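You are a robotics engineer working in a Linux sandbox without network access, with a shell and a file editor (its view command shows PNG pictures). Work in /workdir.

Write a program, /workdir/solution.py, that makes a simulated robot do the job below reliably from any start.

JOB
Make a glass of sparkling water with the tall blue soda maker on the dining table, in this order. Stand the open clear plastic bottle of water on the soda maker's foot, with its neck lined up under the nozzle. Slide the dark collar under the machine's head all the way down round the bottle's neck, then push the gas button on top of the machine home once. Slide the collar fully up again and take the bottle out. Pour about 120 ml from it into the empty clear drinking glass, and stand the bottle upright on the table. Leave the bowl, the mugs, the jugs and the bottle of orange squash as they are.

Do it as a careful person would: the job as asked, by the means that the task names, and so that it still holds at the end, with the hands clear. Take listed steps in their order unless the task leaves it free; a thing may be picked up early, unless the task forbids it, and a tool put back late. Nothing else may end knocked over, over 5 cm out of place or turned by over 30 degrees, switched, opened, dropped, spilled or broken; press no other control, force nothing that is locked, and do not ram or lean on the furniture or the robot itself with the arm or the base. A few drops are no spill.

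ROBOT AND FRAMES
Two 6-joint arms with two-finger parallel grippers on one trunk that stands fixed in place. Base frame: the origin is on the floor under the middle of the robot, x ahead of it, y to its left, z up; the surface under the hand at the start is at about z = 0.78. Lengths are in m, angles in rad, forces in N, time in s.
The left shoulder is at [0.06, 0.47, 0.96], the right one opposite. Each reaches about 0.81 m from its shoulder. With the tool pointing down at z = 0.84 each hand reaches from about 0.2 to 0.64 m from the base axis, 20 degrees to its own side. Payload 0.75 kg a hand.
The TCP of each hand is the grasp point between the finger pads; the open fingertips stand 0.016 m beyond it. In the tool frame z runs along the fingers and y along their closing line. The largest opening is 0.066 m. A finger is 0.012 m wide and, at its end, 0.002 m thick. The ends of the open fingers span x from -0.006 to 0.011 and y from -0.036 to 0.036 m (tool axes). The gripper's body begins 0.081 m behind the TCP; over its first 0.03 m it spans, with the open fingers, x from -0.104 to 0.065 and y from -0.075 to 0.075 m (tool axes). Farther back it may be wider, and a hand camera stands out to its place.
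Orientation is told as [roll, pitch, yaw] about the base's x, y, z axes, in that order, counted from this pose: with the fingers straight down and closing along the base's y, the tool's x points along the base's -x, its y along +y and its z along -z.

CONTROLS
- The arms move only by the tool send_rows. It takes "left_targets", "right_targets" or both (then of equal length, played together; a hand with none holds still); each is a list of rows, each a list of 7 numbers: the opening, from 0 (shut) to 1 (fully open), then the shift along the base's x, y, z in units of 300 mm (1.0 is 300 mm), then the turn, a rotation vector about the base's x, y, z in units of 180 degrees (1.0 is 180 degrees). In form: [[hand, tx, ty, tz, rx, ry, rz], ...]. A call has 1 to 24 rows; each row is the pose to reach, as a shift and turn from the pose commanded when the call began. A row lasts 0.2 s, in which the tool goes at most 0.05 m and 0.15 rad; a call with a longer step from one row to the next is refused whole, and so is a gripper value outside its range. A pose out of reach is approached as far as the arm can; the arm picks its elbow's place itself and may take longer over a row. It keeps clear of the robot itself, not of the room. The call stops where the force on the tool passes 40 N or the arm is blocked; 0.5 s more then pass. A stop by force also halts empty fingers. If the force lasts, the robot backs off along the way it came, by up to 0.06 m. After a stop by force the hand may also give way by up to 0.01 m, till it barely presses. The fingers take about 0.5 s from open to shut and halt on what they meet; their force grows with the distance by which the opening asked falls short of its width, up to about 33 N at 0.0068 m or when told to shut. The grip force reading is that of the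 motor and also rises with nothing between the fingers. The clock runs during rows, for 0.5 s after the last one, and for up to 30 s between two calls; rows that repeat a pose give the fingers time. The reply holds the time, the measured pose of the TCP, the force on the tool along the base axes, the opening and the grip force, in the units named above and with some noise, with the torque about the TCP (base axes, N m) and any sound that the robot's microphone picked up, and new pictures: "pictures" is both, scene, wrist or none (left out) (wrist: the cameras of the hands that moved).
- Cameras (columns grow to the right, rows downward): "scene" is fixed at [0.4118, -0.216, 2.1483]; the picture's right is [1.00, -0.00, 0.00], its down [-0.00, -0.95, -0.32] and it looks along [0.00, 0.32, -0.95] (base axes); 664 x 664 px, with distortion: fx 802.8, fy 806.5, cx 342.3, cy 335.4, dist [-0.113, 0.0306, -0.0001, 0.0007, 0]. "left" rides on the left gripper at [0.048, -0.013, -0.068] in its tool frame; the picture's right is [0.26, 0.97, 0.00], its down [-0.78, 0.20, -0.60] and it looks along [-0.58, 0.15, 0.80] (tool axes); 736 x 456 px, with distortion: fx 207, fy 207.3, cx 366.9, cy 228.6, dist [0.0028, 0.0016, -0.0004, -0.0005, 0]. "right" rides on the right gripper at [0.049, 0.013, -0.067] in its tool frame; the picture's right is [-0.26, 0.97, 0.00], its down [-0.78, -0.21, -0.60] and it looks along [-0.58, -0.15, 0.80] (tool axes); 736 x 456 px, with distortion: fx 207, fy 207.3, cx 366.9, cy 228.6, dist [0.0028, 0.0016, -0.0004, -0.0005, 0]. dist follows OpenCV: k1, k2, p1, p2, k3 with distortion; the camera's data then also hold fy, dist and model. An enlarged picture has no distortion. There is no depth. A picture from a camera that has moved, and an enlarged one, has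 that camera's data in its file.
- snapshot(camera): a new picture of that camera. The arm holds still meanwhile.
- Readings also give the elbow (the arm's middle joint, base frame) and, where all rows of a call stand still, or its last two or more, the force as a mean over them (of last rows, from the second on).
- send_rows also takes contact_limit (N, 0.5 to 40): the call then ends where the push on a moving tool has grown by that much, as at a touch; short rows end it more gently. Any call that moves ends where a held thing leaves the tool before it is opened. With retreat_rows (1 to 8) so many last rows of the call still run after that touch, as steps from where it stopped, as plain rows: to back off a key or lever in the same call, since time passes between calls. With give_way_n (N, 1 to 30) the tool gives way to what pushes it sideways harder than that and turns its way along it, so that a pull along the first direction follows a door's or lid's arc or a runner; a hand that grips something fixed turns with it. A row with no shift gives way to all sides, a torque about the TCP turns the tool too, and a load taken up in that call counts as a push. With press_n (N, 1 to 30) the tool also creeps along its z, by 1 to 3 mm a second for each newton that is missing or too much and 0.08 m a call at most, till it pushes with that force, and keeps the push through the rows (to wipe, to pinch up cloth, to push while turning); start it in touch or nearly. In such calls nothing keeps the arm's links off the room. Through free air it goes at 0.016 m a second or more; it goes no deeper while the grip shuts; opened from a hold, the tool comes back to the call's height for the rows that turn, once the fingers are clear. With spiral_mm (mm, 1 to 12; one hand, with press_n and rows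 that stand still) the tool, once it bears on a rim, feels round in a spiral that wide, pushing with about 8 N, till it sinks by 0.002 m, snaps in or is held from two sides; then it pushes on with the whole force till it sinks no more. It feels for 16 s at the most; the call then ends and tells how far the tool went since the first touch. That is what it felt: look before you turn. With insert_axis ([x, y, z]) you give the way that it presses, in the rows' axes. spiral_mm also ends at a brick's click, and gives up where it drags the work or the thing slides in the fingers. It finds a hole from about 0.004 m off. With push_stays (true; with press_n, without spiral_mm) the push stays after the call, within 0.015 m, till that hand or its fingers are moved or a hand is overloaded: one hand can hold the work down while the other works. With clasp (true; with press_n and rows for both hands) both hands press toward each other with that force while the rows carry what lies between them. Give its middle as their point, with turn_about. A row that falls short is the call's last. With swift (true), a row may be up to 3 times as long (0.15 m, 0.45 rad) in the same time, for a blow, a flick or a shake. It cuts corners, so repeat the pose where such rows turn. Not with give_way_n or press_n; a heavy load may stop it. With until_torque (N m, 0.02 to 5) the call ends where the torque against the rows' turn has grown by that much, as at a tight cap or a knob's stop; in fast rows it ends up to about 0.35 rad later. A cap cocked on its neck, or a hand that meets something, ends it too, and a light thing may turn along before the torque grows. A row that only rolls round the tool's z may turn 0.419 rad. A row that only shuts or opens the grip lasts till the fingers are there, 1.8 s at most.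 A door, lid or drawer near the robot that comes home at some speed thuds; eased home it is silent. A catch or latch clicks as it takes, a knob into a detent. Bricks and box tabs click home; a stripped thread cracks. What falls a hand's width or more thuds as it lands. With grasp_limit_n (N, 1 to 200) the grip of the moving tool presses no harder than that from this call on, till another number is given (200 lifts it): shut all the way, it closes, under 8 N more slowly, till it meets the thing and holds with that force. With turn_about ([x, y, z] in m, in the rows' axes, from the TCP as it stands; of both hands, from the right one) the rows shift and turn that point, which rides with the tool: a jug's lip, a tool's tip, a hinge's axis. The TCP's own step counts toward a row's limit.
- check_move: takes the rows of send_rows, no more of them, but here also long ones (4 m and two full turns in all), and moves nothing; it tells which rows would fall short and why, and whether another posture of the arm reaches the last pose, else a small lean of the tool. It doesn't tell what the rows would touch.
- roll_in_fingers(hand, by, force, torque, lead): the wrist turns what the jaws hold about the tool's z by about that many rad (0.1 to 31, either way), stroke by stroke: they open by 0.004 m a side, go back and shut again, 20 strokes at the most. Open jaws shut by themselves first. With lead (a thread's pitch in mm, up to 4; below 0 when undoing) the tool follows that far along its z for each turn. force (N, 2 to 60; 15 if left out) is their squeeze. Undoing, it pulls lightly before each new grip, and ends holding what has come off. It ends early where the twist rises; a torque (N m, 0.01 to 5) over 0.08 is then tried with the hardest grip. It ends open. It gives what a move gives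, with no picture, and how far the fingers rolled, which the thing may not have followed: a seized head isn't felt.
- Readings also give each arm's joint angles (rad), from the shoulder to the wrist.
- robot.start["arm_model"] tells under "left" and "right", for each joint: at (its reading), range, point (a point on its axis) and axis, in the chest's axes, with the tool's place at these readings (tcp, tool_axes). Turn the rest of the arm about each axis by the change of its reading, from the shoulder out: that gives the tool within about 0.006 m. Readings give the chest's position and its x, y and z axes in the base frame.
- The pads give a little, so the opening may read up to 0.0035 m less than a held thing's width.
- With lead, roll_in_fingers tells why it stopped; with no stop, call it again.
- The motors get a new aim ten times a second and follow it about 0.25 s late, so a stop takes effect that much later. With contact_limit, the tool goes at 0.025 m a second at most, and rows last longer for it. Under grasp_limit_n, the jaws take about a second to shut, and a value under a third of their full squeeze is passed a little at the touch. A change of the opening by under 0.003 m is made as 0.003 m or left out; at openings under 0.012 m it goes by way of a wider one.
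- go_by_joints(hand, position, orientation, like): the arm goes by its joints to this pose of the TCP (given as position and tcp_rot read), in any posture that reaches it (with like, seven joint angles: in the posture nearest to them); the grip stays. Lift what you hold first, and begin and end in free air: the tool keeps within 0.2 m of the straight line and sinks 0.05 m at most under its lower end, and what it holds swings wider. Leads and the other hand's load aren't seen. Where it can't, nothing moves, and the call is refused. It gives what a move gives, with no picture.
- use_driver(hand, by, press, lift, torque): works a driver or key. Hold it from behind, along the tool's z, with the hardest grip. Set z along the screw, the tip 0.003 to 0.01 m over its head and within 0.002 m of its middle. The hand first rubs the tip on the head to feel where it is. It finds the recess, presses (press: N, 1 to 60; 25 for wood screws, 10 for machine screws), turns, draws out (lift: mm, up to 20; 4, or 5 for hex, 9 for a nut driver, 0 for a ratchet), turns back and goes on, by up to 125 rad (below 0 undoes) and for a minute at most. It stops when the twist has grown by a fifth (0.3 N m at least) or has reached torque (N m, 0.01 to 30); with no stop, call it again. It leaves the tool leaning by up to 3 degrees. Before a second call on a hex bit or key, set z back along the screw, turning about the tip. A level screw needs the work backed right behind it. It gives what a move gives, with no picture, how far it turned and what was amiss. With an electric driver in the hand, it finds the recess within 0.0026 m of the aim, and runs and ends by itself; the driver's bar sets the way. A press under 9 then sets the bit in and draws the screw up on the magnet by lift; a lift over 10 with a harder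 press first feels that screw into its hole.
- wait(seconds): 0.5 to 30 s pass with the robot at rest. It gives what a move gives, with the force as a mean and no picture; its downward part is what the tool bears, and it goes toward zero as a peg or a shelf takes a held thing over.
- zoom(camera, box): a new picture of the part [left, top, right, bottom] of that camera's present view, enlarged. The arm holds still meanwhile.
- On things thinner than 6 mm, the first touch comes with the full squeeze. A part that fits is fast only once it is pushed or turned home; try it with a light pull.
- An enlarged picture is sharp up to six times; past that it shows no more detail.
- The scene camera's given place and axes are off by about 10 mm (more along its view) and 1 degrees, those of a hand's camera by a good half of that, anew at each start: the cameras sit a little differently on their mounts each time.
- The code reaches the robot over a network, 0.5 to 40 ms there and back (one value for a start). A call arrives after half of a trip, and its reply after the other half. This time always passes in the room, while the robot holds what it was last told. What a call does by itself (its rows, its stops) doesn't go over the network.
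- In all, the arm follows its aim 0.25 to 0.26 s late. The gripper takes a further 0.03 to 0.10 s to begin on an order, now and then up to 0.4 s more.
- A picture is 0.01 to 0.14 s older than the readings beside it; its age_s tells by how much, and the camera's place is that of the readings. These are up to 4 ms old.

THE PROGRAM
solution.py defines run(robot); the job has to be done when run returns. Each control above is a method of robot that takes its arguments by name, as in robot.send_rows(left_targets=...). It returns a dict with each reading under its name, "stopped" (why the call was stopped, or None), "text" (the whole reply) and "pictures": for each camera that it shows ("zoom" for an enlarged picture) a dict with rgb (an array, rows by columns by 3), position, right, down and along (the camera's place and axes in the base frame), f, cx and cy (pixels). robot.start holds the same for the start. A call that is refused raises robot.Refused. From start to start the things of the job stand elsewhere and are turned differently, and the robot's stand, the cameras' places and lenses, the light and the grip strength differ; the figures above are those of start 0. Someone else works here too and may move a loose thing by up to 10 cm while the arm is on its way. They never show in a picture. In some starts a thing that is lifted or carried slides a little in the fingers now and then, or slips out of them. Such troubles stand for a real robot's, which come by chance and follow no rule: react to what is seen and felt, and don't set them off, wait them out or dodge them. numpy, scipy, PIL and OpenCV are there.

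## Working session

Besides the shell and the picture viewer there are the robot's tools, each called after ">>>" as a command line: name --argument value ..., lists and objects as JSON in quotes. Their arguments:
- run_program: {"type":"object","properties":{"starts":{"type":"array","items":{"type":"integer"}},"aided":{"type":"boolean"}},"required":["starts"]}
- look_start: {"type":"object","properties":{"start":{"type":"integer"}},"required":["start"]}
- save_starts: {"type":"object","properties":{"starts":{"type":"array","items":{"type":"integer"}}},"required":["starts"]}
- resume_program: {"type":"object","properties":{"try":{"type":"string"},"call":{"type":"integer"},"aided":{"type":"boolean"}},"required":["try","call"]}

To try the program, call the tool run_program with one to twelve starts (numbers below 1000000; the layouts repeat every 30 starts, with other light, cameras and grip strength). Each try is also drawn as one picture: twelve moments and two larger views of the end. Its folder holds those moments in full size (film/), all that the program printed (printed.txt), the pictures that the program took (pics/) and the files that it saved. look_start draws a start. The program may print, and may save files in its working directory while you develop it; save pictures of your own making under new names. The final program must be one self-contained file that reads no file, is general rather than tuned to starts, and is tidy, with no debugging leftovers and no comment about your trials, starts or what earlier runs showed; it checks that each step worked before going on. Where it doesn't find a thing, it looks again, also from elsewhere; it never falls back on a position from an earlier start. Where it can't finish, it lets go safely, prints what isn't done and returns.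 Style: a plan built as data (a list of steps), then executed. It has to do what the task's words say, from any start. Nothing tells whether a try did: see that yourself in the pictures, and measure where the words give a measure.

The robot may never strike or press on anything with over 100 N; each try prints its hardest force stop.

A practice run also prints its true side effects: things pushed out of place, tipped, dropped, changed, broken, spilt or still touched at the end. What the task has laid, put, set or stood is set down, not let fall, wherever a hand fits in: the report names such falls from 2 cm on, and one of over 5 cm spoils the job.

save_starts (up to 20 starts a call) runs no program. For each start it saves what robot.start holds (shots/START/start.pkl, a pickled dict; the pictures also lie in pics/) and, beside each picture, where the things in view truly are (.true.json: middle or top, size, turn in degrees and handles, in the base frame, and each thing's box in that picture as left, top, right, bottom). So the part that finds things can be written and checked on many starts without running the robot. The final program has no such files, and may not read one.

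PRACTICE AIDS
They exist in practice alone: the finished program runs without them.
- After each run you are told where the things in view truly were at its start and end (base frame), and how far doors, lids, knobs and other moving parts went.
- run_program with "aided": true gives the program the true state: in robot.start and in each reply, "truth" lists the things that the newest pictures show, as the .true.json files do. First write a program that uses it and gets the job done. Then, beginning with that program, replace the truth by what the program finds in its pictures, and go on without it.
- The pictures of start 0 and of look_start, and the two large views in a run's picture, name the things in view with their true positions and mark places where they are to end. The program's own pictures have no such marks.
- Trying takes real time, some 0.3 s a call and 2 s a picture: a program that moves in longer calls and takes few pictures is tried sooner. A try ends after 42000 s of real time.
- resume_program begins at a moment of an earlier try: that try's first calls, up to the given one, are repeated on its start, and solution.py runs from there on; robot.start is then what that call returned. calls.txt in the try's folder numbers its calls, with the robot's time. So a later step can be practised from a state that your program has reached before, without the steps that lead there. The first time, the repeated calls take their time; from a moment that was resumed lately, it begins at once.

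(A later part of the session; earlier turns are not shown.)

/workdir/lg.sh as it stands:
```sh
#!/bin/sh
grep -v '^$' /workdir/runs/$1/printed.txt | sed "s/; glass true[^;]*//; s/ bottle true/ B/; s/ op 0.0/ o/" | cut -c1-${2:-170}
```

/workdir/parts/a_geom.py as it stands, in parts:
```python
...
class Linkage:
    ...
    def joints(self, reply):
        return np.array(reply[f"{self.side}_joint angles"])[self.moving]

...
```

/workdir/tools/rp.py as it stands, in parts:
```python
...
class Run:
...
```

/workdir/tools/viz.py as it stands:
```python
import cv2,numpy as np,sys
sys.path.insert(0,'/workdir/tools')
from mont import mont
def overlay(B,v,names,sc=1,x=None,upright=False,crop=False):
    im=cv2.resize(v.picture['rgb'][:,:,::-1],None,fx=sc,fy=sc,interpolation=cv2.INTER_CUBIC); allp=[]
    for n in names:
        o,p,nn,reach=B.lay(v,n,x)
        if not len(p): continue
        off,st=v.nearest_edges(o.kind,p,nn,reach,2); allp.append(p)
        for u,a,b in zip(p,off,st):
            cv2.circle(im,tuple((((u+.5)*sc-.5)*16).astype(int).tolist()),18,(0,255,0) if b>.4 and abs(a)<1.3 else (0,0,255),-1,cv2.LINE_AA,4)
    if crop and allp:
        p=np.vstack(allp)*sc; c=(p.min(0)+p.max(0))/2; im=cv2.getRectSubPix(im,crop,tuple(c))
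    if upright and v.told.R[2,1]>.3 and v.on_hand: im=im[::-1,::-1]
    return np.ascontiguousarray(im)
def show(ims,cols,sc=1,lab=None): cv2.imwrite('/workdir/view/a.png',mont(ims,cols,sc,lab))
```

View /workdir/runs/027_start0/film.png

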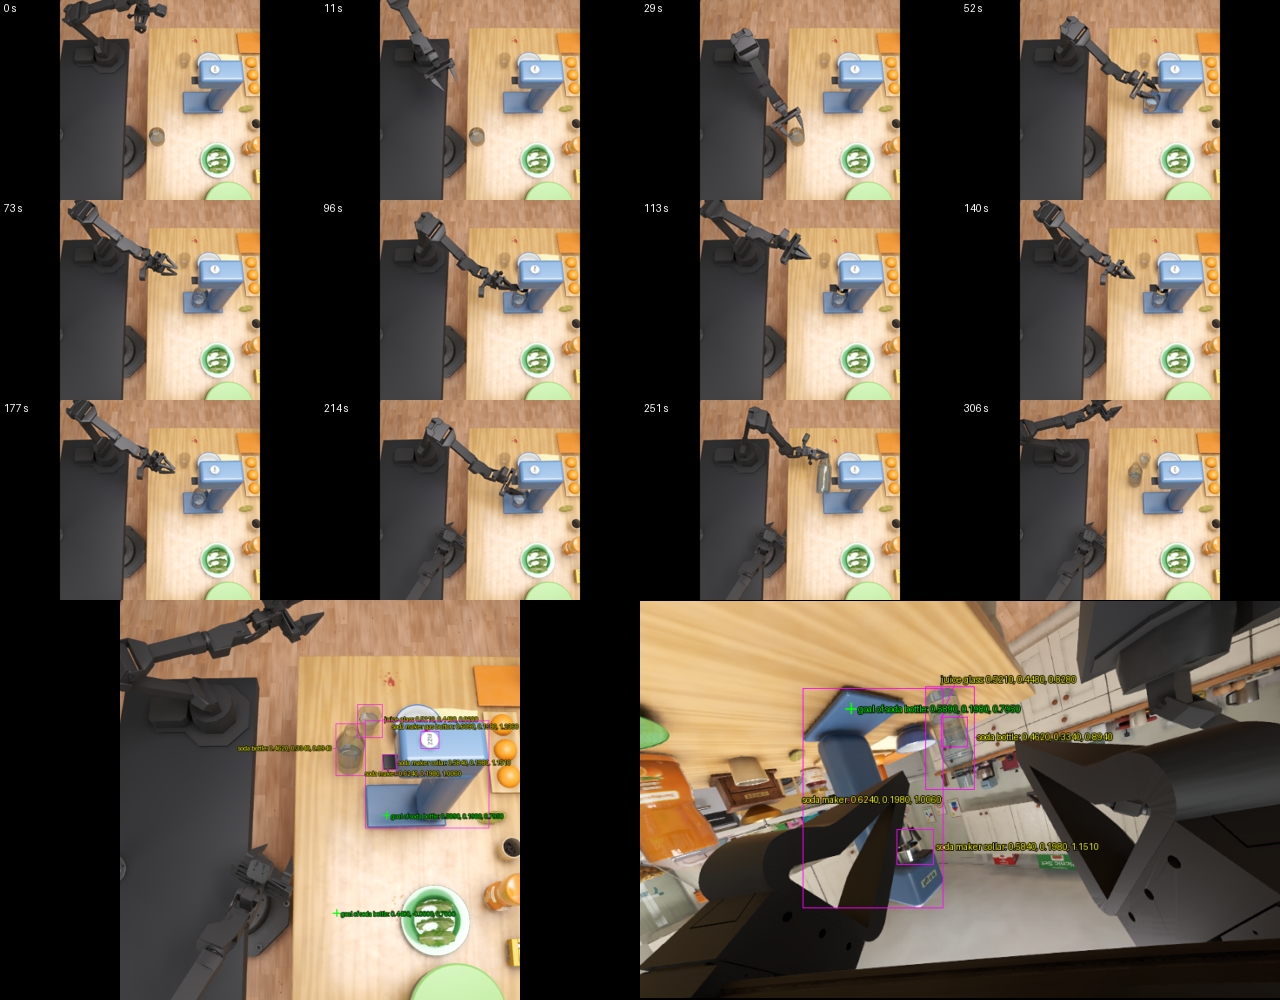

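```bash
cd /workdir && cat tools/t_side.py tools/t_z.py; for s in 0 2 6 7; do python3 - <<E
import sys; sys.path.insert(0,'tools')
from rp import *
R=Run('027_start$s'); print([l['n'] for l in R.views if l['by'].startswith('close_up<picture')])
E
done; python3 tools/t_gauge.py 027_start0 027_start2 027_start6 027_start7
```

```text
import sys; sys.path.insert(0,'/workdir/tools')
from rp import *
def side(B,v,us,hs,blur=.6):
    rel=B.relative(v,'glass'); eye=rel.inverse().p; across=np.cross(UP,unit(eye*(1,1,0)))
    return v.colours(v.project(rel.place(us[None,:,None]*across+hs[:,None,None]*UP)),blur)
if __name__=='__main__':
  cols=int(sys.argv[1]); px=float(sys.argv[2])/1000; u0,u1,h0,h1=np.array(sys.argv[3].split(','),float)/1000; ims=[];lab=[]
  for a in sys.argv[4:]:
    run,ns=a.split(':'); R=Run(run)
    for n in ns.split(','):
        v,B,l=R.get(int(n)); us=np.arange(u0,u1,px); hs=np.arange(h1,h0,-px)
        im=side(B,v,us,hs,.3)[:,:,::-1].clip(0,255).astype(np.uint8).copy()
        for h in np.arange(0,h1,.01): y=int((h1-h)/px); cv2.line(im,(0,y),(10 if round(h*100)%5==0 else 4,y),(0,0,255))
        for u in (-.035,0,.035): x=int((u-u0)/px); y=int((h1-.095)/px); cv2.circle(im,(x,y),2,(0,0,255),-1)
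        for u in (-.0285,0,.0285): x=int((u-u0)/px); y=int((h1)/px); cv2.circle(im,(x,y),2,(0,0,255),-1)
        ims.append(im); lab.append(f'{run[4:]} {n}')
  show(ims,cols,1,lab)
import sys; sys.path.insert(0,'/workdir/tools')
from rp import *
cols=int(sys.argv[1]); sc=float(sys.argv[2]); ims=[];lab=[]
for a in sys.argv[3:]:
    run,ns=a.split(':'); R=Run(run)
    for n in ns.split(','):
        v,B,l=R.get(int(n)); im=v.picture['rgb'][:,:,::-1]
        ims.append(cv2.resize(im,None,fx=sc,fy=sc,interpolation=cv2.INTER_AREA if sc<1 else cv2.INTER_CUBIC)); lab.append(f'{run} {n}')
print(ims[0].shape)
show(ims,cols,1,lab)
[223, 225, 227, 229, 231, 233, 235, 237, 239, 241, 243, 245, 247, 249, 251, 253, 255, 257, 259, 261, 263, 265, 268, 294]
[235, 237, 239, 241, 243, 245, 247, 249, 251, 253, 255, 257, 259, 261, 263, 265, 267, 269, 271, 273, 275, 277, 279, 281, 284, 313]
[273, 275, 277, 279, 281, 283, 285, 287, 289, 291, 293, 295, 297, 299, 301, 303, 305, 307, 309, 311, 313, 315, 317, 320, 347]
[355, 357, 359, 361, 363, 365, 367, 369, 371, 373, 375, 377, 379, 381, 383, 385, 387, 389, 391, 393, 395, 397, 399, 401, 403, 405, 407, 410, 437]
027_start0 share 0.9 225:0(-0.000) 227:0(0.000) 229:0(0.000) 231:0(0.000) 233:0(0.000) 235:0(0.000) 237:0(0.000) 239:0(-0.000) 241:0(0.000) 243:0(0.000) 245:0(0.000) 247:0(0.000) 249:-1(0.055) 251:-7(0.080) 253:18(0.088) 255:51(0.132) 257:68(0.121) 259:85(0.110) 261:101(0.110) 263:107(0.089) 265:114(0.110) 268:118(0.144)
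027_start2 share 0.88 237:0(0.000) 239:0(0.000) 241:0(-0.000) 243:0(0.000) 245:0(0.000) 247:0(0.000) 249:0(0.000) 251:0(-0.000) 253:0(0.000) 255:0(0.000) 257:0(-0.000) 259:0(0.000) 261:-9(0.079) 263:19(0.079) 265:19(0.060) 267:55(0.128) 269:73(0.083) 271:72(0.059) 273:82(0.130) 275:105(0.057) 277:103(0.112) 279:114(0.127) 281:119(0.132) 284:123(0.141)
027_start6 share 0.94 275:0(0.000) 277:0(0.000) 279:0(0.000) 281:0(0.000) 283:0(0.000) 285:0(0.000) 287:0(-0.000) 289:0(0.000) 291:0(0.000) 293:0(0.000) 295:0(0.000) 297:0(0.000) 299:0(0.000) 301:-1(0.076) 303:-9(0.081) 305:24(0.092) 307:57(0.094) 309:63(0.134) 311:77(0.103) 313:80(0.121) 315:94(0.089) 317:119(0.097) 320:121(0.139)
027_start7 share 0.94 357:0(-0.000) 359:0(-0.000) 361:0(-0.000) 363:0(0.000) 365:0(-0.000) 367:0(0.000) 369:0(0.000) 371:0(0.000) 373:0(0.000) 375:0(0.000) 377:0(0.000) 379:0(0.000) 381:0(0.000) 383:0(0.008) 385:-9(0.071) 387:9(0.089) 389:47(0.117) 391:64(0.121) 393:72(0.086) 395:86(0.117) 397:93(0.121) 399:97(0.135) 401:108(0.130) 403:108(0.092) 405:114(0.105) 407:119(0.122) 410:126(0.142)
```

View /workdir/view/a.png

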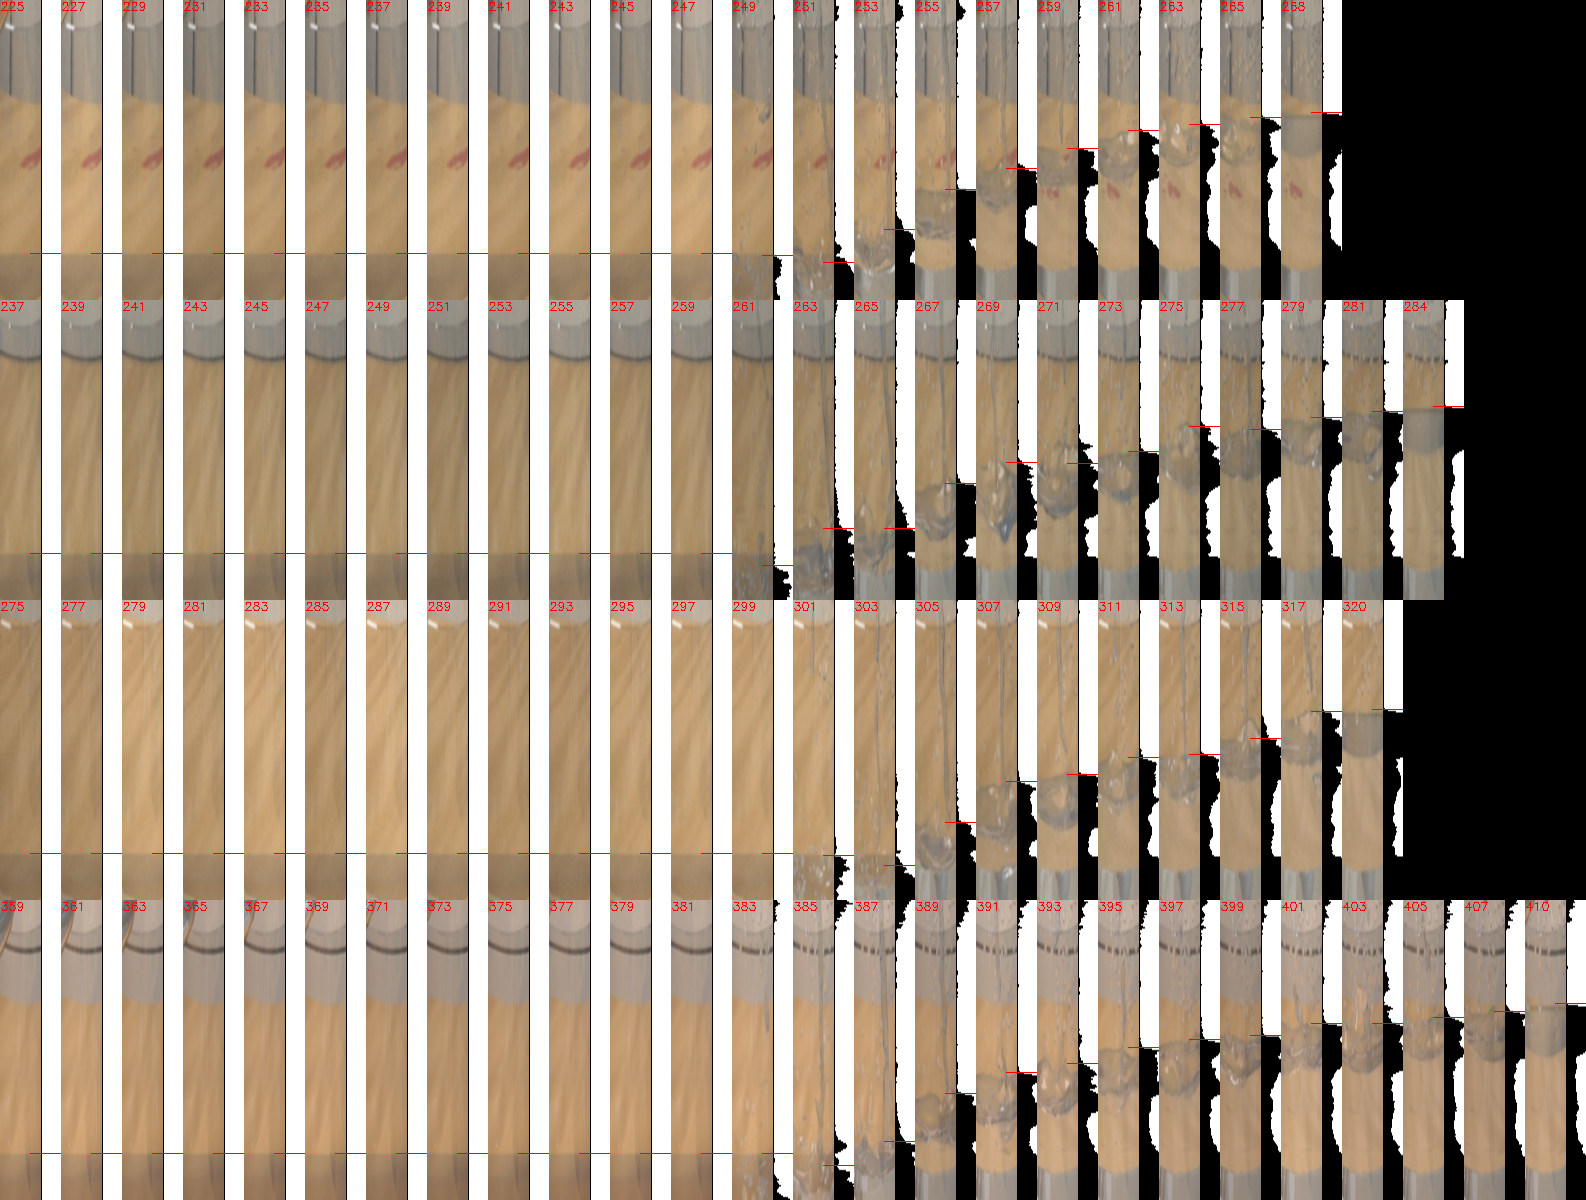

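```bash
cd /workdir && python3 tools/t_side.py 4 0.45 -90,90,-30,190 027_start0:253,257,265,268 027_start2:263,269,281,284 027_start7:387,391,407,410
```

```text
(no output)
```

View /workdir/view/a.png

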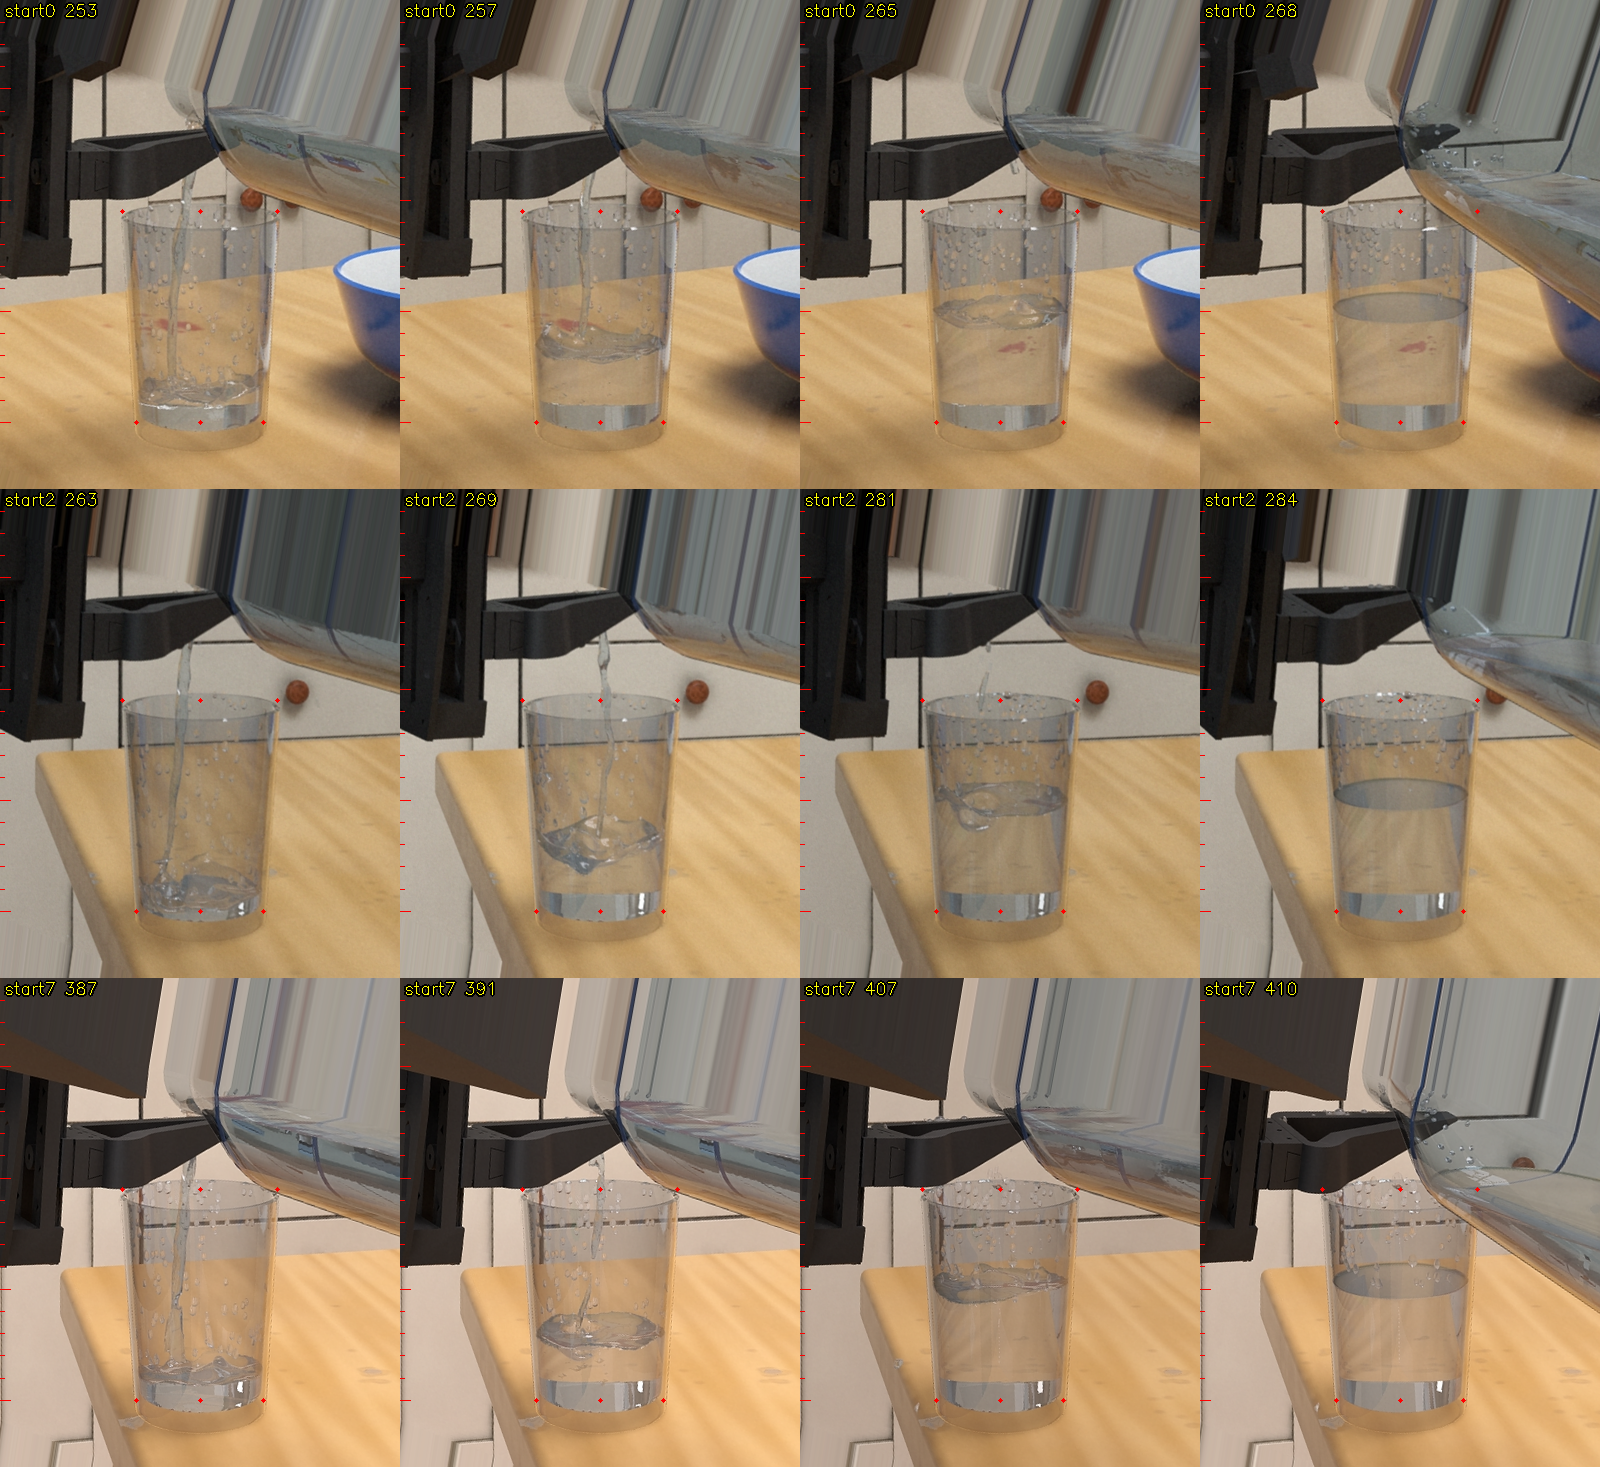

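```bash
cd /workdir && python3 tools/t_z.py 2 1.0 027_start0:293 027_start2:312 027_start6:346 027_start7:436; ./lg.sh 027_start6 200 | sed -n '/^16[0-9] /,/^19[0-9] /p' | head -70
```

```text
(664, 664, 3)
160 t168 move<settle<push_button [11.0, 4.8, 495.0] F[24, -12, 17] pitch 26.8 roll 28.8 o
161 t169 move<push<push_button [11.4, 4.7, 493.2] F[26, -12, 17] pitch 26.8 roll 28.8 o
162 t170 push<push_button [10.9, 4.6, 489.9] F[25, -11, 18] pitch 26.8 roll 28.8 o
163 t171 push<push_button [10.8, 4.5, 485.6] F[25, -11, 18] pitch 26.8 roll 28.8 o
164 t172 push<push_button [10.3, 4.0, 481.3] F[24, -11, 16] pitch 26.8 roll 28.8 o
165 t173 push<push_button [10.2, 4.0, 479.7] F[23, -10, 16] pitch 26.8 roll 28.8 o
166 t174 push<push_button [8.5, 4.8, 478.8] F[23, -9, 15] pitch 26.5 roll 28.5 o
167 t175 push<push_button [7.6, 4.8, 477.7] F[21, -10, 16] pitch 26.1 roll 28.1 o
168 t176 push<push_button [7.4, 4.5, 476.8] F[16, -7, 11] pitch 25.8 roll 27.9 o !! None ['heard: click']
169 t177 push<push_button [4.6, 5.4, 475.9] F[17, -7, 16] pitch 25.0 roll 27.1 o
170 t179 wait<push_button [4.1, 5.6, 475.9] F[15, -6, 14] pitch 25.0 roll 27.1 o
Trying to push the gas button: a place is out of reach.
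171 t180 set_grip<recover [3.5, 5.7, 476.3] F[-3, 1, -3] pitch 25.2 roll 27.3 o
172 t181 set_grip<recover [3.4, 5.7, 476.3] F[-4, 2, -4] pitch 25.2 roll 27.3 o66
173 t184 move<recover [-142.2, 69.9, 474.5] F[11, -4, 8] pitch 25.6 roll 27.7 o66
174 t185 swing<rise<park<recover [-235.4, 118.8, 341.3] F[10, -3, 3] pitch 4.8 roll 8.0 o66
175 t187 swing<rise<park<recover [-243.0, 445.2, 341.4] F[8, 4, 1] pitch 4.4 roll 7.8 o66
   177 locate ('bottle',) -> 1.0 [0.64, 0.53, 0.16, 0.52] base [2.4, -0.3, 15.2] B [2.0, -1.0, 130.0] tilt 0 err [0.4, 0.7, -0.8]; collar 0.095/0.0930
178 t190 swing<rise<recover [-237.3, 122.8, 342.6] F[-3, 3, 1] pitch 4.1 roll 7.4 o66
   179 look () -> 1.0 [0.84] B [2.0, -1.0, 130.0] tilt 0 err [0.4, 0.7, -0.8]; collar 0.095/0.0931
Done: push the gas button.
180 t194 move<go<reach_tab<slide_collar [-154.1, 47.5, 246.6] F[-8, 8, 2] pitch 11.7 roll 85.1 o66
181 t195 move<go<reach_tab<slide_collar [-152.0, 45.1, 244.2] F[-8, 6, 1] pitch 11.9 roll 87.7 o66
182 t197 set_grip<reach_tab<slide_collar [-152.4, 42.8, 245.4] F[-7, 2, 2] pitch 11.8 roll 87.8 o36
   183 look ('collar',) -> 1.0 [0.64, 0.72] B [2.0, -1.0, 130.0] tilt 0 err [0.4, 0.7, -0.8]; collar 0.095/0.0929
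184 t199 move<settle<reach_tab<slide_collar [-96.9, 19.3, 250.1] F[-10, 5, 0] pitch 11.5 roll 86.5 o36
185 t200 move<settle<reach_tab<slide_collar [-95.5, 20.2, 247.8] F[-12, 5, -1] pitch 12.0 roll 86.9 o36
   186 look ('collar',) -> 1.0 [0.65, 0.57] B [2.0, -1.0, 130.0] tilt 0 err [0.4, 0.7, -0.8]; collar 0.095/0.0934
187 t201 move<glide<reach_tab<slide_collar [-82.9, 14.2, 249.6] F[-12, 6, 0] pitch 11.3 roll 86.1 o36
188 t202 move<glide<reach_tab<slide_collar [-72.7, 5.5, 247.8] F[-10, 7, 1] pitch 11.6 roll 87.1 o36
189 t203 move<glide<reach_tab<slide_collar [-62.8, -0.6, 247.7] F[-13, 5, 0] pitch 11.9 roll 86.9 o36
190 t205 set_grip<slide_collar [-62.6, -1.3, 248.0] F[-11, 4, 2] pitch 11.9 roll 86.4 o092
```

View /workdir/view/a.png

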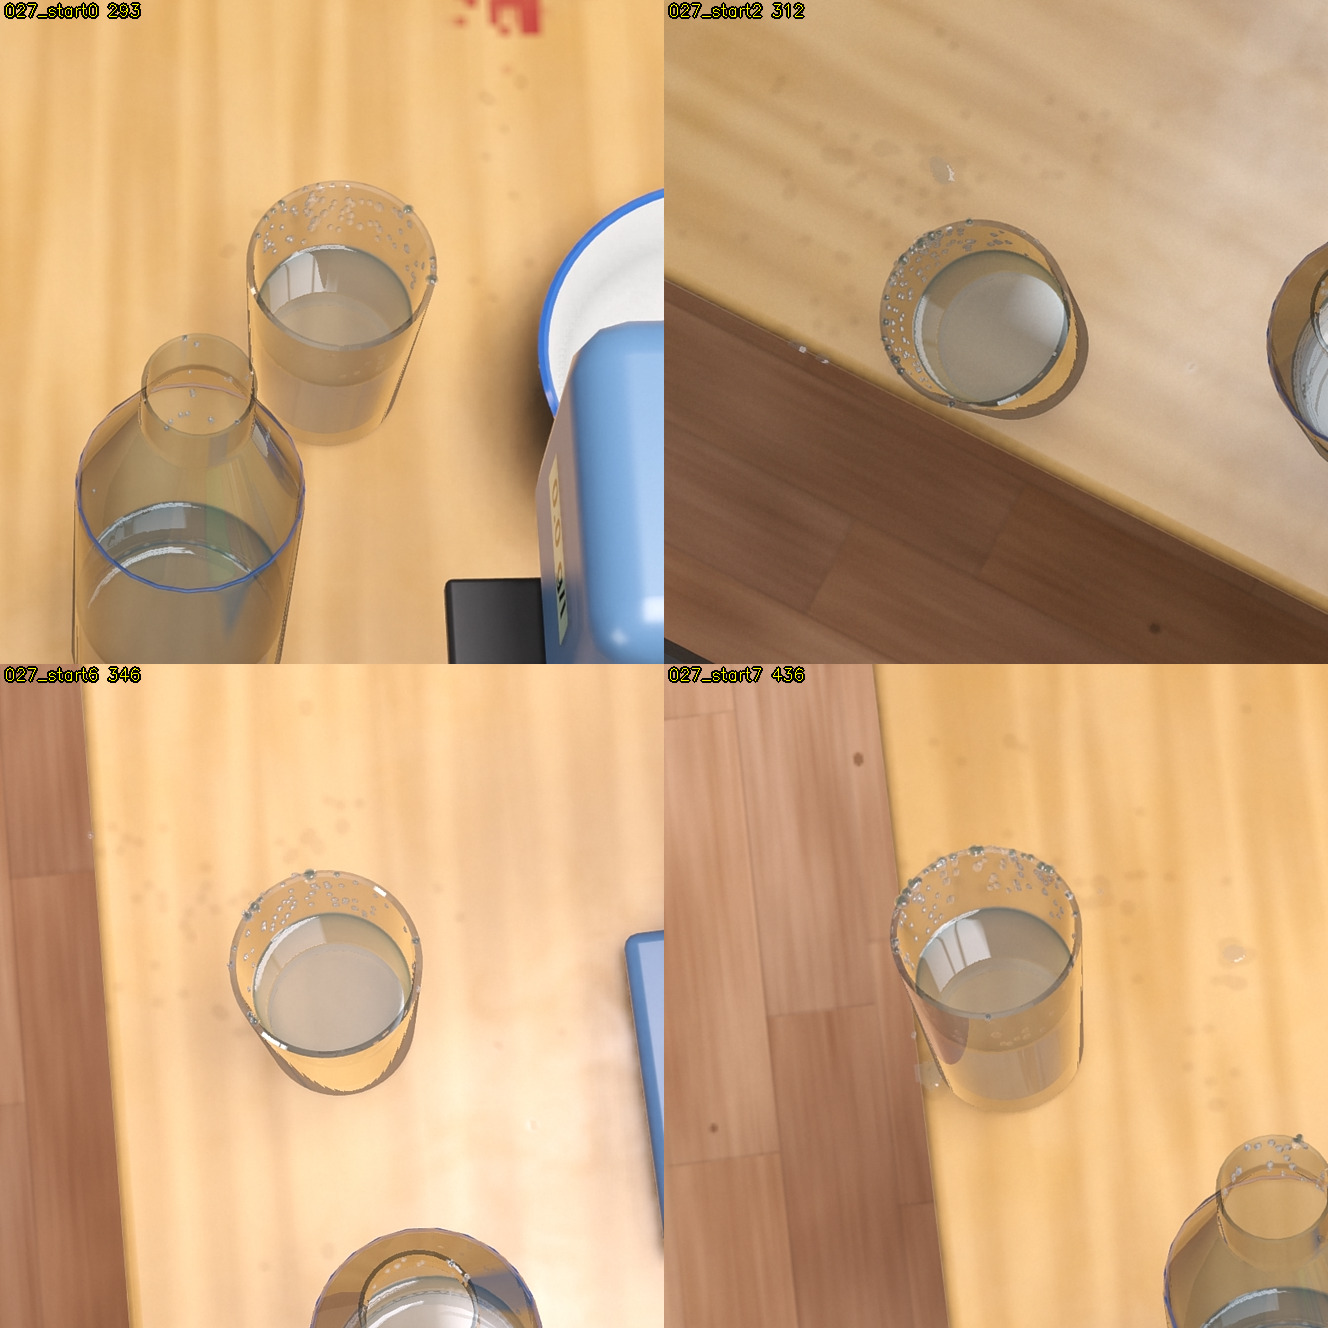

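```bash
cd /workdir && ./lg.sh 027_start6 200 | sed -n '/^1[0-9][0-9] /,/^161 /p' | tail -62; python3 - <<'E'
import sys; sys.path.insert(0,'tools')
from rp import *
R=Run('027_start6'); print(R.K.limits.T, R.K.shoulder)
for l in R.log:
    if l['k']!='view' and 152<l['n']<172: print(l['n'],np.round(R.K.joints(l['r']),2),l['by'])
E
```

```text
286 t303 roll<trickle<pour [-190.0, 29.8, 157.8] F[0, 0, 0] pitch 1.6 roll 81.7 o354
   gauge 0 ml tilt 78.1 lip [0.3, -6.5, 160.5]
288 t304 roll<trickle<pour [-190.0, 29.8, 157.7] F[-2, 1, 1] pitch 1.6 roll 82.7 o354
   gauge 0 ml tilt 79.1 lip [0.4, -6.4, 160.2]
290 t305 roll<trickle<pour [-190.0, 29.9, 157.5] F[-2, 0, -2] pitch 1.6 roll 83.5 o354
   gauge 0 ml tilt 79.9 lip [0.4, -6.4, 159.9]
292 t306 roll<trickle<pour [-190.1, 30.5, 156.9] F[-2, 3, 0] pitch 1.7 roll 85.1 o354
   gauge 0 ml tilt 81.5 lip [0.3, -5.6, 159.1]
294 t307 roll<trickle<pour [-190.0, 29.7, 157.4] F[0, 1, 1] pitch 1.7 roll 86.6 o354
   gauge 0 ml tilt 82.9 lip [0.3, -6.4, 159.3]
296 t308 roll<trickle<pour [-190.3, 30.9, 156.5] F[-3, 7, 0] pitch 1.8 roll 87.1 o354
   gauge 0 ml tilt 83.4 lip [0.1, -5.2, 158.3]
298 t309 roll<trickle<pour [-190.1, 30.8, 156.7] F[-2, 3, 0] pitch 1.7 roll 88.7 o354
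   gauge 0 ml tilt 85.0 lip [0.2, -5.2, 158.2]
300 t310 roll<trickle<pour [-190.2, 30.7, 156.6] F[-1, 7, 1] pitch 1.7 roll 89.8 o354
   gauge -2 ml tilt 86.1 lip [0.2, -5.3, 158.0]
302 t311 roll<trickle<pour [-190.1, 30.5, 156.7] F[-2, 4, 0] pitch 1.7 roll 91.1 o354
   gauge -10 ml tilt 87.5 lip [0.2, -5.5, 157.8]
304 t312 roll<trickle<pour [-190.0, 30.4, 156.8] F[-2, 3, 1] pitch 1.8 roll 92.3 o354
   gauge 23 ml tilt 88.7 lip [0.3, -5.6, 157.7]
306 t312 roll<trickle<pour [-189.9, 30.3, 156.9] F[-3, 5, 0] pitch 1.7 roll 92.5 o354
   gauge 55 ml tilt 88.9 lip [0.4, -5.7, 157.7]
308 t313 roll<trickle<pour [-189.9, 30.2, 157.0] F[-2, 5, 0] pitch 1.7 roll 92.6 o354
   gauge 63 ml tilt 89.0 lip [0.4, -5.7, 157.8]
310 t314 roll<trickle<pour [-189.8, 30.1, 157.0] F[-2, 5, 0] pitch 1.6 roll 92.6 o354
   gauge 76 ml tilt 89.0 lip [0.5, -5.9, 157.8]
312 t315 roll<trickle<pour [-189.8, 30.0, 157.0] F[-2, 2, 0] pitch 1.6 roll 93.3 o354
   gauge 78 ml tilt 89.7 lip [0.4, -6.0, 157.7]
314 t316 roll<trickle<pour [-189.7, 29.9, 157.1] F[-2, 1, 0] pitch 1.6 roll 93.8 o354
   gauge 93 ml tilt 90.2 lip [0.5, -6.1, 157.6]
316 t317 roll<trickle<pour [-189.7, 29.9, 157.1] F[-1, 2, 0] pitch 1.6 roll 93.9 o354
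   gauge 118 ml tilt 90.3 lip [0.5, -6.1, 157.6]
318 t318 roll<pour [-189.6, 29.3, 157.6] F[1, 0, -2] pitch 1.5 roll 84.4 o354
319 t320 wait<pour [-189.6, 29.5, 157.5] F[0, 1, -3] pitch 1.5 roll 84.3 o354
   gauge 119 ml tilt 80.7 lip [0.7, -6.8, 159.8]
321 t325 tip_to<pour [-177.3, -65.0, 255.7] F[-4, 14, -2] pitch 3.8 roll 20.6 o354
322 t326 tip_to<pour [-175.4, -89.4, 249.3] F[-4, 15, -2] pitch 3.9 roll 10.1 o354
323 t331 move<pour [-173.4, -101.4, 248.1] F[8, -12, -10] pitch 3.3 roll 6.8 o354
324 t332 move<pour [-174.1, -101.3, 247.7] F[9, -11, -9] pitch 3.3 roll 6.4 o354
Done: pour 120 ml into the glass.
325 t333 move<settle<carry<stand_bottle [-173.5, -104.9, 244.3] F[-10, 8, -1] pitch 3.5 roll 6.0 o354
326 t334 move<carry<stand_bottle [-166.3, -98.3, 242.3] F[1, -2, 4] pitch 4.0 roll 6.9 o354
   327 look ('bottle',) -> 1.0 [0.82, 0.98, 0.72] base [-162.8, -103.4, 31.6] held [4.1, -0.3, -1.5] [-1.1, -3.9] lean [-0.4, 1.0] B [-165.0, -107.0, 146.0] tilt 1 err [1.6, 5.6, -0.4]; collar 0.0/-0.
328 t335 move<settle<set_down<stand_bottle [-167.4, -96.4, 226.9] F[4, -2, 4] pitch 2.4 roll 6.4 o354
   329 look ('bottle',) -> 1.0 [0.96, 0.8] base [-166.5, -100.2, 8.9] held [4.1, -0.2, -1.4] [-0.9, -4.0] lean [-0.4, 1.4] B [-169.0, -103.0, 125.0] tilt 2 err [1.8, 5.6, -2.1]; collar 0.0/-0.0031
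330 t337 move<set_down<stand_bottle [-167.5, -96.5, 219.3] F[3, 0, 4] pitch 2.6 roll 6.4 o354
331 t338 move<push<set_down<stand_bottle [-167.9, -97.1, 215.8] F[1, 0, 3] pitch 2.7 roll 6.4 o354
332 t339 push<set_down<stand_bottle [-168.3, -96.8, 215.3] F[3, -2, 5] pitch 2.3 roll 6.2 o354
333 t340 push<set_down<stand_bottle [-168.4, -97.3, 215.2] F[-2, 3, 8] pitch 1.8 roll 5.7 o354
334 t340 set_grip<let_go<set_down<stand_bottle [-168.5, -97.3, 215.1] F[1, -2, 4] pitch 1.6 roll 5.6 o354
335 t342 set_grip<let_go<set_down<stand_bottle [-168.6, -97.2, 215.4] F[1, -2, 4] pitch 1.5 roll 5.5 o66
336 t343 move<glide<let_go<set_down<stand_bottle [-189.9, -74.9, 216.1] F[8, -10, -6] pitch 1.2 roll 5.2 o66
337 t345 move<glide<let_go<set_down<stand_bottle [-208.8, -52.4, 215.2] F[10, -10, -7] pitch 1.4 roll 5.2 o66
   338 look ('bottle',) -> 1.0 [0.96, 0.8] base [-172.9, -103.2, 0.1] B [-170.0, -108.0, 114.0] tilt 0 err [-2.9, 4.8, 0.1]; collar 0.0/-0.0031
339 t347 move<let_go<set_down<stand_bottle [-278.7, 20.5, 217.0] F[8, -6, -9] pitch 1.7 roll 4.9 o66
340 t348 swing<rise<park<stand_bottle [-297.5, 38.7, 335.1] F[2, -2, -10] pitch 5.1 roll 7.4 o66
341 t351 swing<rise<park<stand_bottle [-227.6, 451.7, 338.8] F[6, 2, 0] pitch 4.7 roll 7.2 o66
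   342 locate ('bottle',) -> 1.0 [0.64, 0.64, 0.64] base [-174.0, -103.7, 0.2] B [-170.0, -108.0, 114.0] tilt 0 err [-4.0, 4.3, 0.2]; collar 0.0/-0.0031
Done: stand the bottle on the table.
343 t352 swing<rise<park<AFTER [-228.2, 452.7, 338.9] F[4, 4, -1] pitch 4.6 roll 7.1 o66
344 t352 swing<rise<park<AFTER [-228.0, 452.3, 339.0] F[4, 0, 0] pitch 4.6 roll 7.1 o66
   345 locate ('glass',) -> 1.0 [0.91, 0.91, 0.91] B [-170.0, -108.0, 114.0] tilt 0 err [-3.9, 4.3, 0.2]; collar 0.0/-0.0031
[[-3.05433 -1.81514  0.03491 -3.05433 -1.8326  -3.05433]
 [ 3.05433  1.22173  3.10669  3.05433  2.19911  3.05433]] [0.06   0.4701 0.9601]
153 [ 0.44 -0.46  2.3   0.01 -0.25  0.06] move<go<push_button
154 [ 0.44 -0.46  2.3  -0.   -0.25  0.07] set_grip<push_button
155 [ 0.45 -0.15  1.31  0.    0.9   0.06] swing<push_button
157 [0.44 0.53 0.32 0.   1.2  0.07] move<push_button
159 [0.44 0.44 0.55 0.   1.08 0.08] move<settle<push_button
160 [0.44 0.41 0.62 0.   1.03 0.08] move<settle<push_button
161 [0.44 0.4  0.65 0.   1.02 0.08] move<push<push_button
162 [0.44 0.39 0.68 0.   1.   0.08] push<push_button
163 [0.44 0.37 0.73 0.   0.97 0.09] push<push_button
164 [0.44 0.36 0.76 0.   0.95 0.08] push<push_button
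165 [0.44 0.35 0.78 0.   0.93 0.09] push<push_button
166 [0.44 0.33 0.82 0.   0.91 0.09] push<push_button
167 [0.44 0.32 0.85 0.   0.89 0.09] push<push_button
168 [ 0.44  0.31  0.87 -0.    0.87  0.09] push<push_button
169 [ 0.44  0.28  0.92 -0.01  0.83  0.09] push<push_button
170 [ 0.44  0.28  0.92 -0.01  0.83  0.09] wait<push_button
171 [ 0.44  0.28  0.92 -0.01  0.84  0.09] set_grip<recover
```

```bash
cd /workdir && grep -v '^$' runs/027_start6/printed.txt | sed "s/; glass true[^;]*//; s/ bottle true/ B/; s/ op 0.0/ o/" | awk '/Done: stand the bottle under/{f=1} f{print} /^160 /{exit}' | cut -c1-170; python3 - <<'E'
import sys; sys.path.insert(0,'tools')
from rp import *
for s in (0,2,6,7):
  R=Run(f'027_start{s}')
  for l in R.log:
    if l['k']!='view' and l['by']=='move<push_button': print(s,l['n'],np.round(R.K.joints(l['r']),2),l['by'])
E
```

```text
Done: stand the bottle under the nozzle.
115 t118 move<go<slide_collar [-150.2, 47.3, 337.2] F[1, 1, -11] pitch 0.2 roll 83.7 o66
116 t118 move<go<slide_collar [-150.1, 46.6, 339.9] F[2, 1, -11] pitch 0.1 roll 86.1 o66
   117 look ('bottle',) -> 1.0 [0.69, 0.54] base [3.2, -1.5, 15.3] B [2.0, -1.0, 130.0] tilt 0 err [1.2, -0.4, -0.7]; collar 0.0007/-0.0000
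118 t120 move<go<reach_tab<slide_collar [-149.0, 47.6, 340.0] F[-9, 6, -3] pitch 0.5 roll 86.7 o66
119 t121 set_grip<reach_tab<slide_collar [-148.1, 47.7, 339.6] F[-8, 3, 0] pitch 0.5 roll 87.0 o36
   120 look ('collar',) -> 1.0 [0.69, 0.45] B [2.0, -1.0, 130.0] tilt 0 err [1.2, -0.3, -0.7]; collar 0.0007/-0.0000
121 t123 move<settle<reach_tab<slide_collar [-97.7, 18.5, 340.3] F[-10, 5, -2] pitch 0.0 roll 86.6 o36
122 t124 move<settle<reach_tab<slide_collar [-96.2, 20.4, 341.2] F[1, 0, -9] pitch -0.0 roll 86.3 o36
   123 look ('collar',) -> 1.0 [0.81, 0.52] B [2.0, -1.0, 130.0] tilt 0 err [1.2, -0.2, -0.8]; collar 0.0007/-0.0000
124 t126 move<glide<reach_tab<slide_collar [-85.6, 14.2, 340.3] F[-10, 7, -3] pitch -0.4 roll 86.3 o36
125 t127 move<glide<reach_tab<slide_collar [-73.5, 8.3, 340.9] F[-11, 8, -2] pitch 0.1 roll 86.5 o36
126 t128 move<glide<reach_tab<slide_collar [-62.6, 0.7, 342.1] F[-13, 10, -4] pitch 0.1 roll 86.4 o36
127 t129 set_grip<slide_collar [-61.6, -0.3, 340.4] F[-9, 6, 0] pitch 0.3 roll 86.4 o065
128 t130 move<push<drive_tab<slide_collar [-62.8, -0.5, 339.9] F[-2, 1, 7] pitch -0.1 roll 86.6 o065
129 t131 push<drive_tab<slide_collar [-62.9, -0.6, 339.6] F[2, 0, 11] pitch -1.4 roll 86.7 o065
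130 t132 push<drive_tab<slide_collar [-63.0, -0.6, 339.4] F[7, -5, 16] pitch -2.6 roll 86.7 o065
131 t133 push<drive_tab<slide_collar [-62.9, -0.8, 338.8] F[13, -7, 22] pitch -3.9 roll 86.8 o068
132 t135 push<drive_tab<slide_collar [-62.9, -0.8, 329.9] F[10, -6, 22] pitch -4.0 roll 86.8 o068
133 t136 push<drive_tab<slide_collar [-63.2, -1.0, 321.0] F[10, -6, 21] pitch -4.1 roll 86.9 o068
134 t137 push<drive_tab<slide_collar [-63.0, -1.0, 313.0] F[4, -3, 23] pitch -4.3 roll 86.9 o068
135 t138 push<drive_tab<slide_collar [-62.9, -1.3, 303.4] F[0, 0, 22] pitch -4.5 roll 86.9 o071
136 t139 push<drive_tab<slide_collar [-63.0, -1.4, 293.9] F[-8, 6, 22] pitch -4.6 roll 86.7 o071
137 t140 push<drive_tab<slide_collar [-63.2, -1.6, 284.5] F[-10, 4, 23] pitch -4.6 roll 86.6 o071
138 t141 push<drive_tab<slide_collar [-62.8, -1.8, 274.0] F[-14, 6, 23] pitch -4.6 roll 86.8 o071
139 t142 push<drive_tab<slide_collar [-63.1, -1.6, 262.9] F[-12, 4, 23] pitch -4.4 roll 86.9 o071
140 t143 push<drive_tab<slide_collar [-63.1, -3.2, 255.4] F[-11, 3, 22] pitch -4.2 roll 87.1 o071
141 t144 push<drive_tab<slide_collar [-63.0, -3.1, 250.5] F[-16, 6, 22] pitch -4.3 roll 87.0 o068
142 t145 push<drive_tab<slide_collar [-62.9, -3.4, 246.8] F[-18, 6, 23] pitch -4.3 roll 87.0 o068
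143 t146 push<drive_tab<slide_collar [-63.0, -3.2, 242.4] F[-17, 7, 23] pitch -4.6 roll 87.1 o071
144 t147 push<drive_tab<slide_collar [-63.0, -3.3, 242.3] F[-16, 5, 25] pitch -5.3 roll 87.1 o071
145 t148 push<drive_tab<slide_collar [-63.0, -3.3, 242.2] F[-15, 3, 28] pitch -5.9 roll 87.2 o071
146 t149 set_grip<slide_collar [-63.5, -3.0, 242.4] F[2, 1, 3] pitch -6.2 roll 87.2 o071
147 t151 set_grip<slide_collar [-63.5, -3.0, 242.3] F[-1, 1, 2] pitch -6.2 roll 87.2 o36
148 t153 move<slide_collar [-113.4, 30.0, 246.2] F[12, -5, -8] pitch -0.2 roll 87.0 o36
   150 look ('collar',) -> 1.0 [0.64, 0.64, 0.74] B [2.0, -1.0, 130.0] tilt 0 err [0.3, 1.3, -0.8]; collar 0.095/0.0931
151 t155 move<slide_collar [-157.8, 52.8, 251.0] F[10, -5, -6] pitch -0.4 roll 87.4 o36
Done: slide the collar down.
152 t159 move<go<push_button [-168.7, 88.1, 394.8] F[1, -2, -9] pitch -0.2 roll 1.8 o36
153 t160 move<go<push_button [-169.0, 88.4, 398.8] F[2, -2, -9] pitch 0.2 roll 4.1 o36
154 t162 set_grip<push_button [-169.2, 88.6, 400.2] F[3, -3, -7] pitch 0.0 roll 4.1 o
155 t164 swing<push_button [-116.3, 67.7, 517.9] F[-10, 6, -13] pitch 26.6 roll 27.8 o
   156 look ('machine',) -> 1.0 [0.85] B [2.0, -1.0, 130.0] tilt 0 err [-0.0, 1.4, -0.7]; collar 0.095/0.0931
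157 t166 move<push_button [10.3, 7.0, 507.5] F[-14, 5, -11] pitch 27.0 roll 27.9 o
   158 look () -> 1.0 [0.96] B [2.0, -1.0, 130.0] tilt 0 err [0.6, 1.0, -0.7]; collar 0.095/0.0931
159 t168 move<settle<push_button [11.5, 5.0, 500.5] F[25, -13, 19] pitch 26.6 roll 28.6 o
160 t168 move<settle<push_button [11.0, 4.8, 495.0] F[24, -12, 17] pitch 26.8 roll 28.8 o
0 110 [0.44 0.42 0.56 0.04 1.08 0.05] move<push_button
0 122 [0.44 0.48 0.42 0.05 1.14 0.05] move<push_button
0 123 [ 0.44 -0.16  1.31  0.05  0.88  0.04] move<push_button
2 124 [0.42 0.39 0.61 0.07 1.05 0.01] move<push_button
2 136 [0.43 0.47 0.43 0.07 1.14 0.01] move<push_button
2 137 [ 0.43 -0.17  1.32  0.06  0.88  0.02] move<push_button
6 157 [0.44 0.53 0.32 0.   1.2  0.07] move<push_button
7 191 [ 0.47  0.4   0.6  -0.04  1.04  0.05] move<push_button
7 204 [ 0.47  0.46  0.46 -0.04  1.11  0.06] move<push_button
7 205 [ 0.48 -0.17  1.32 -0.05  0.86  0.07] move<push_button
```

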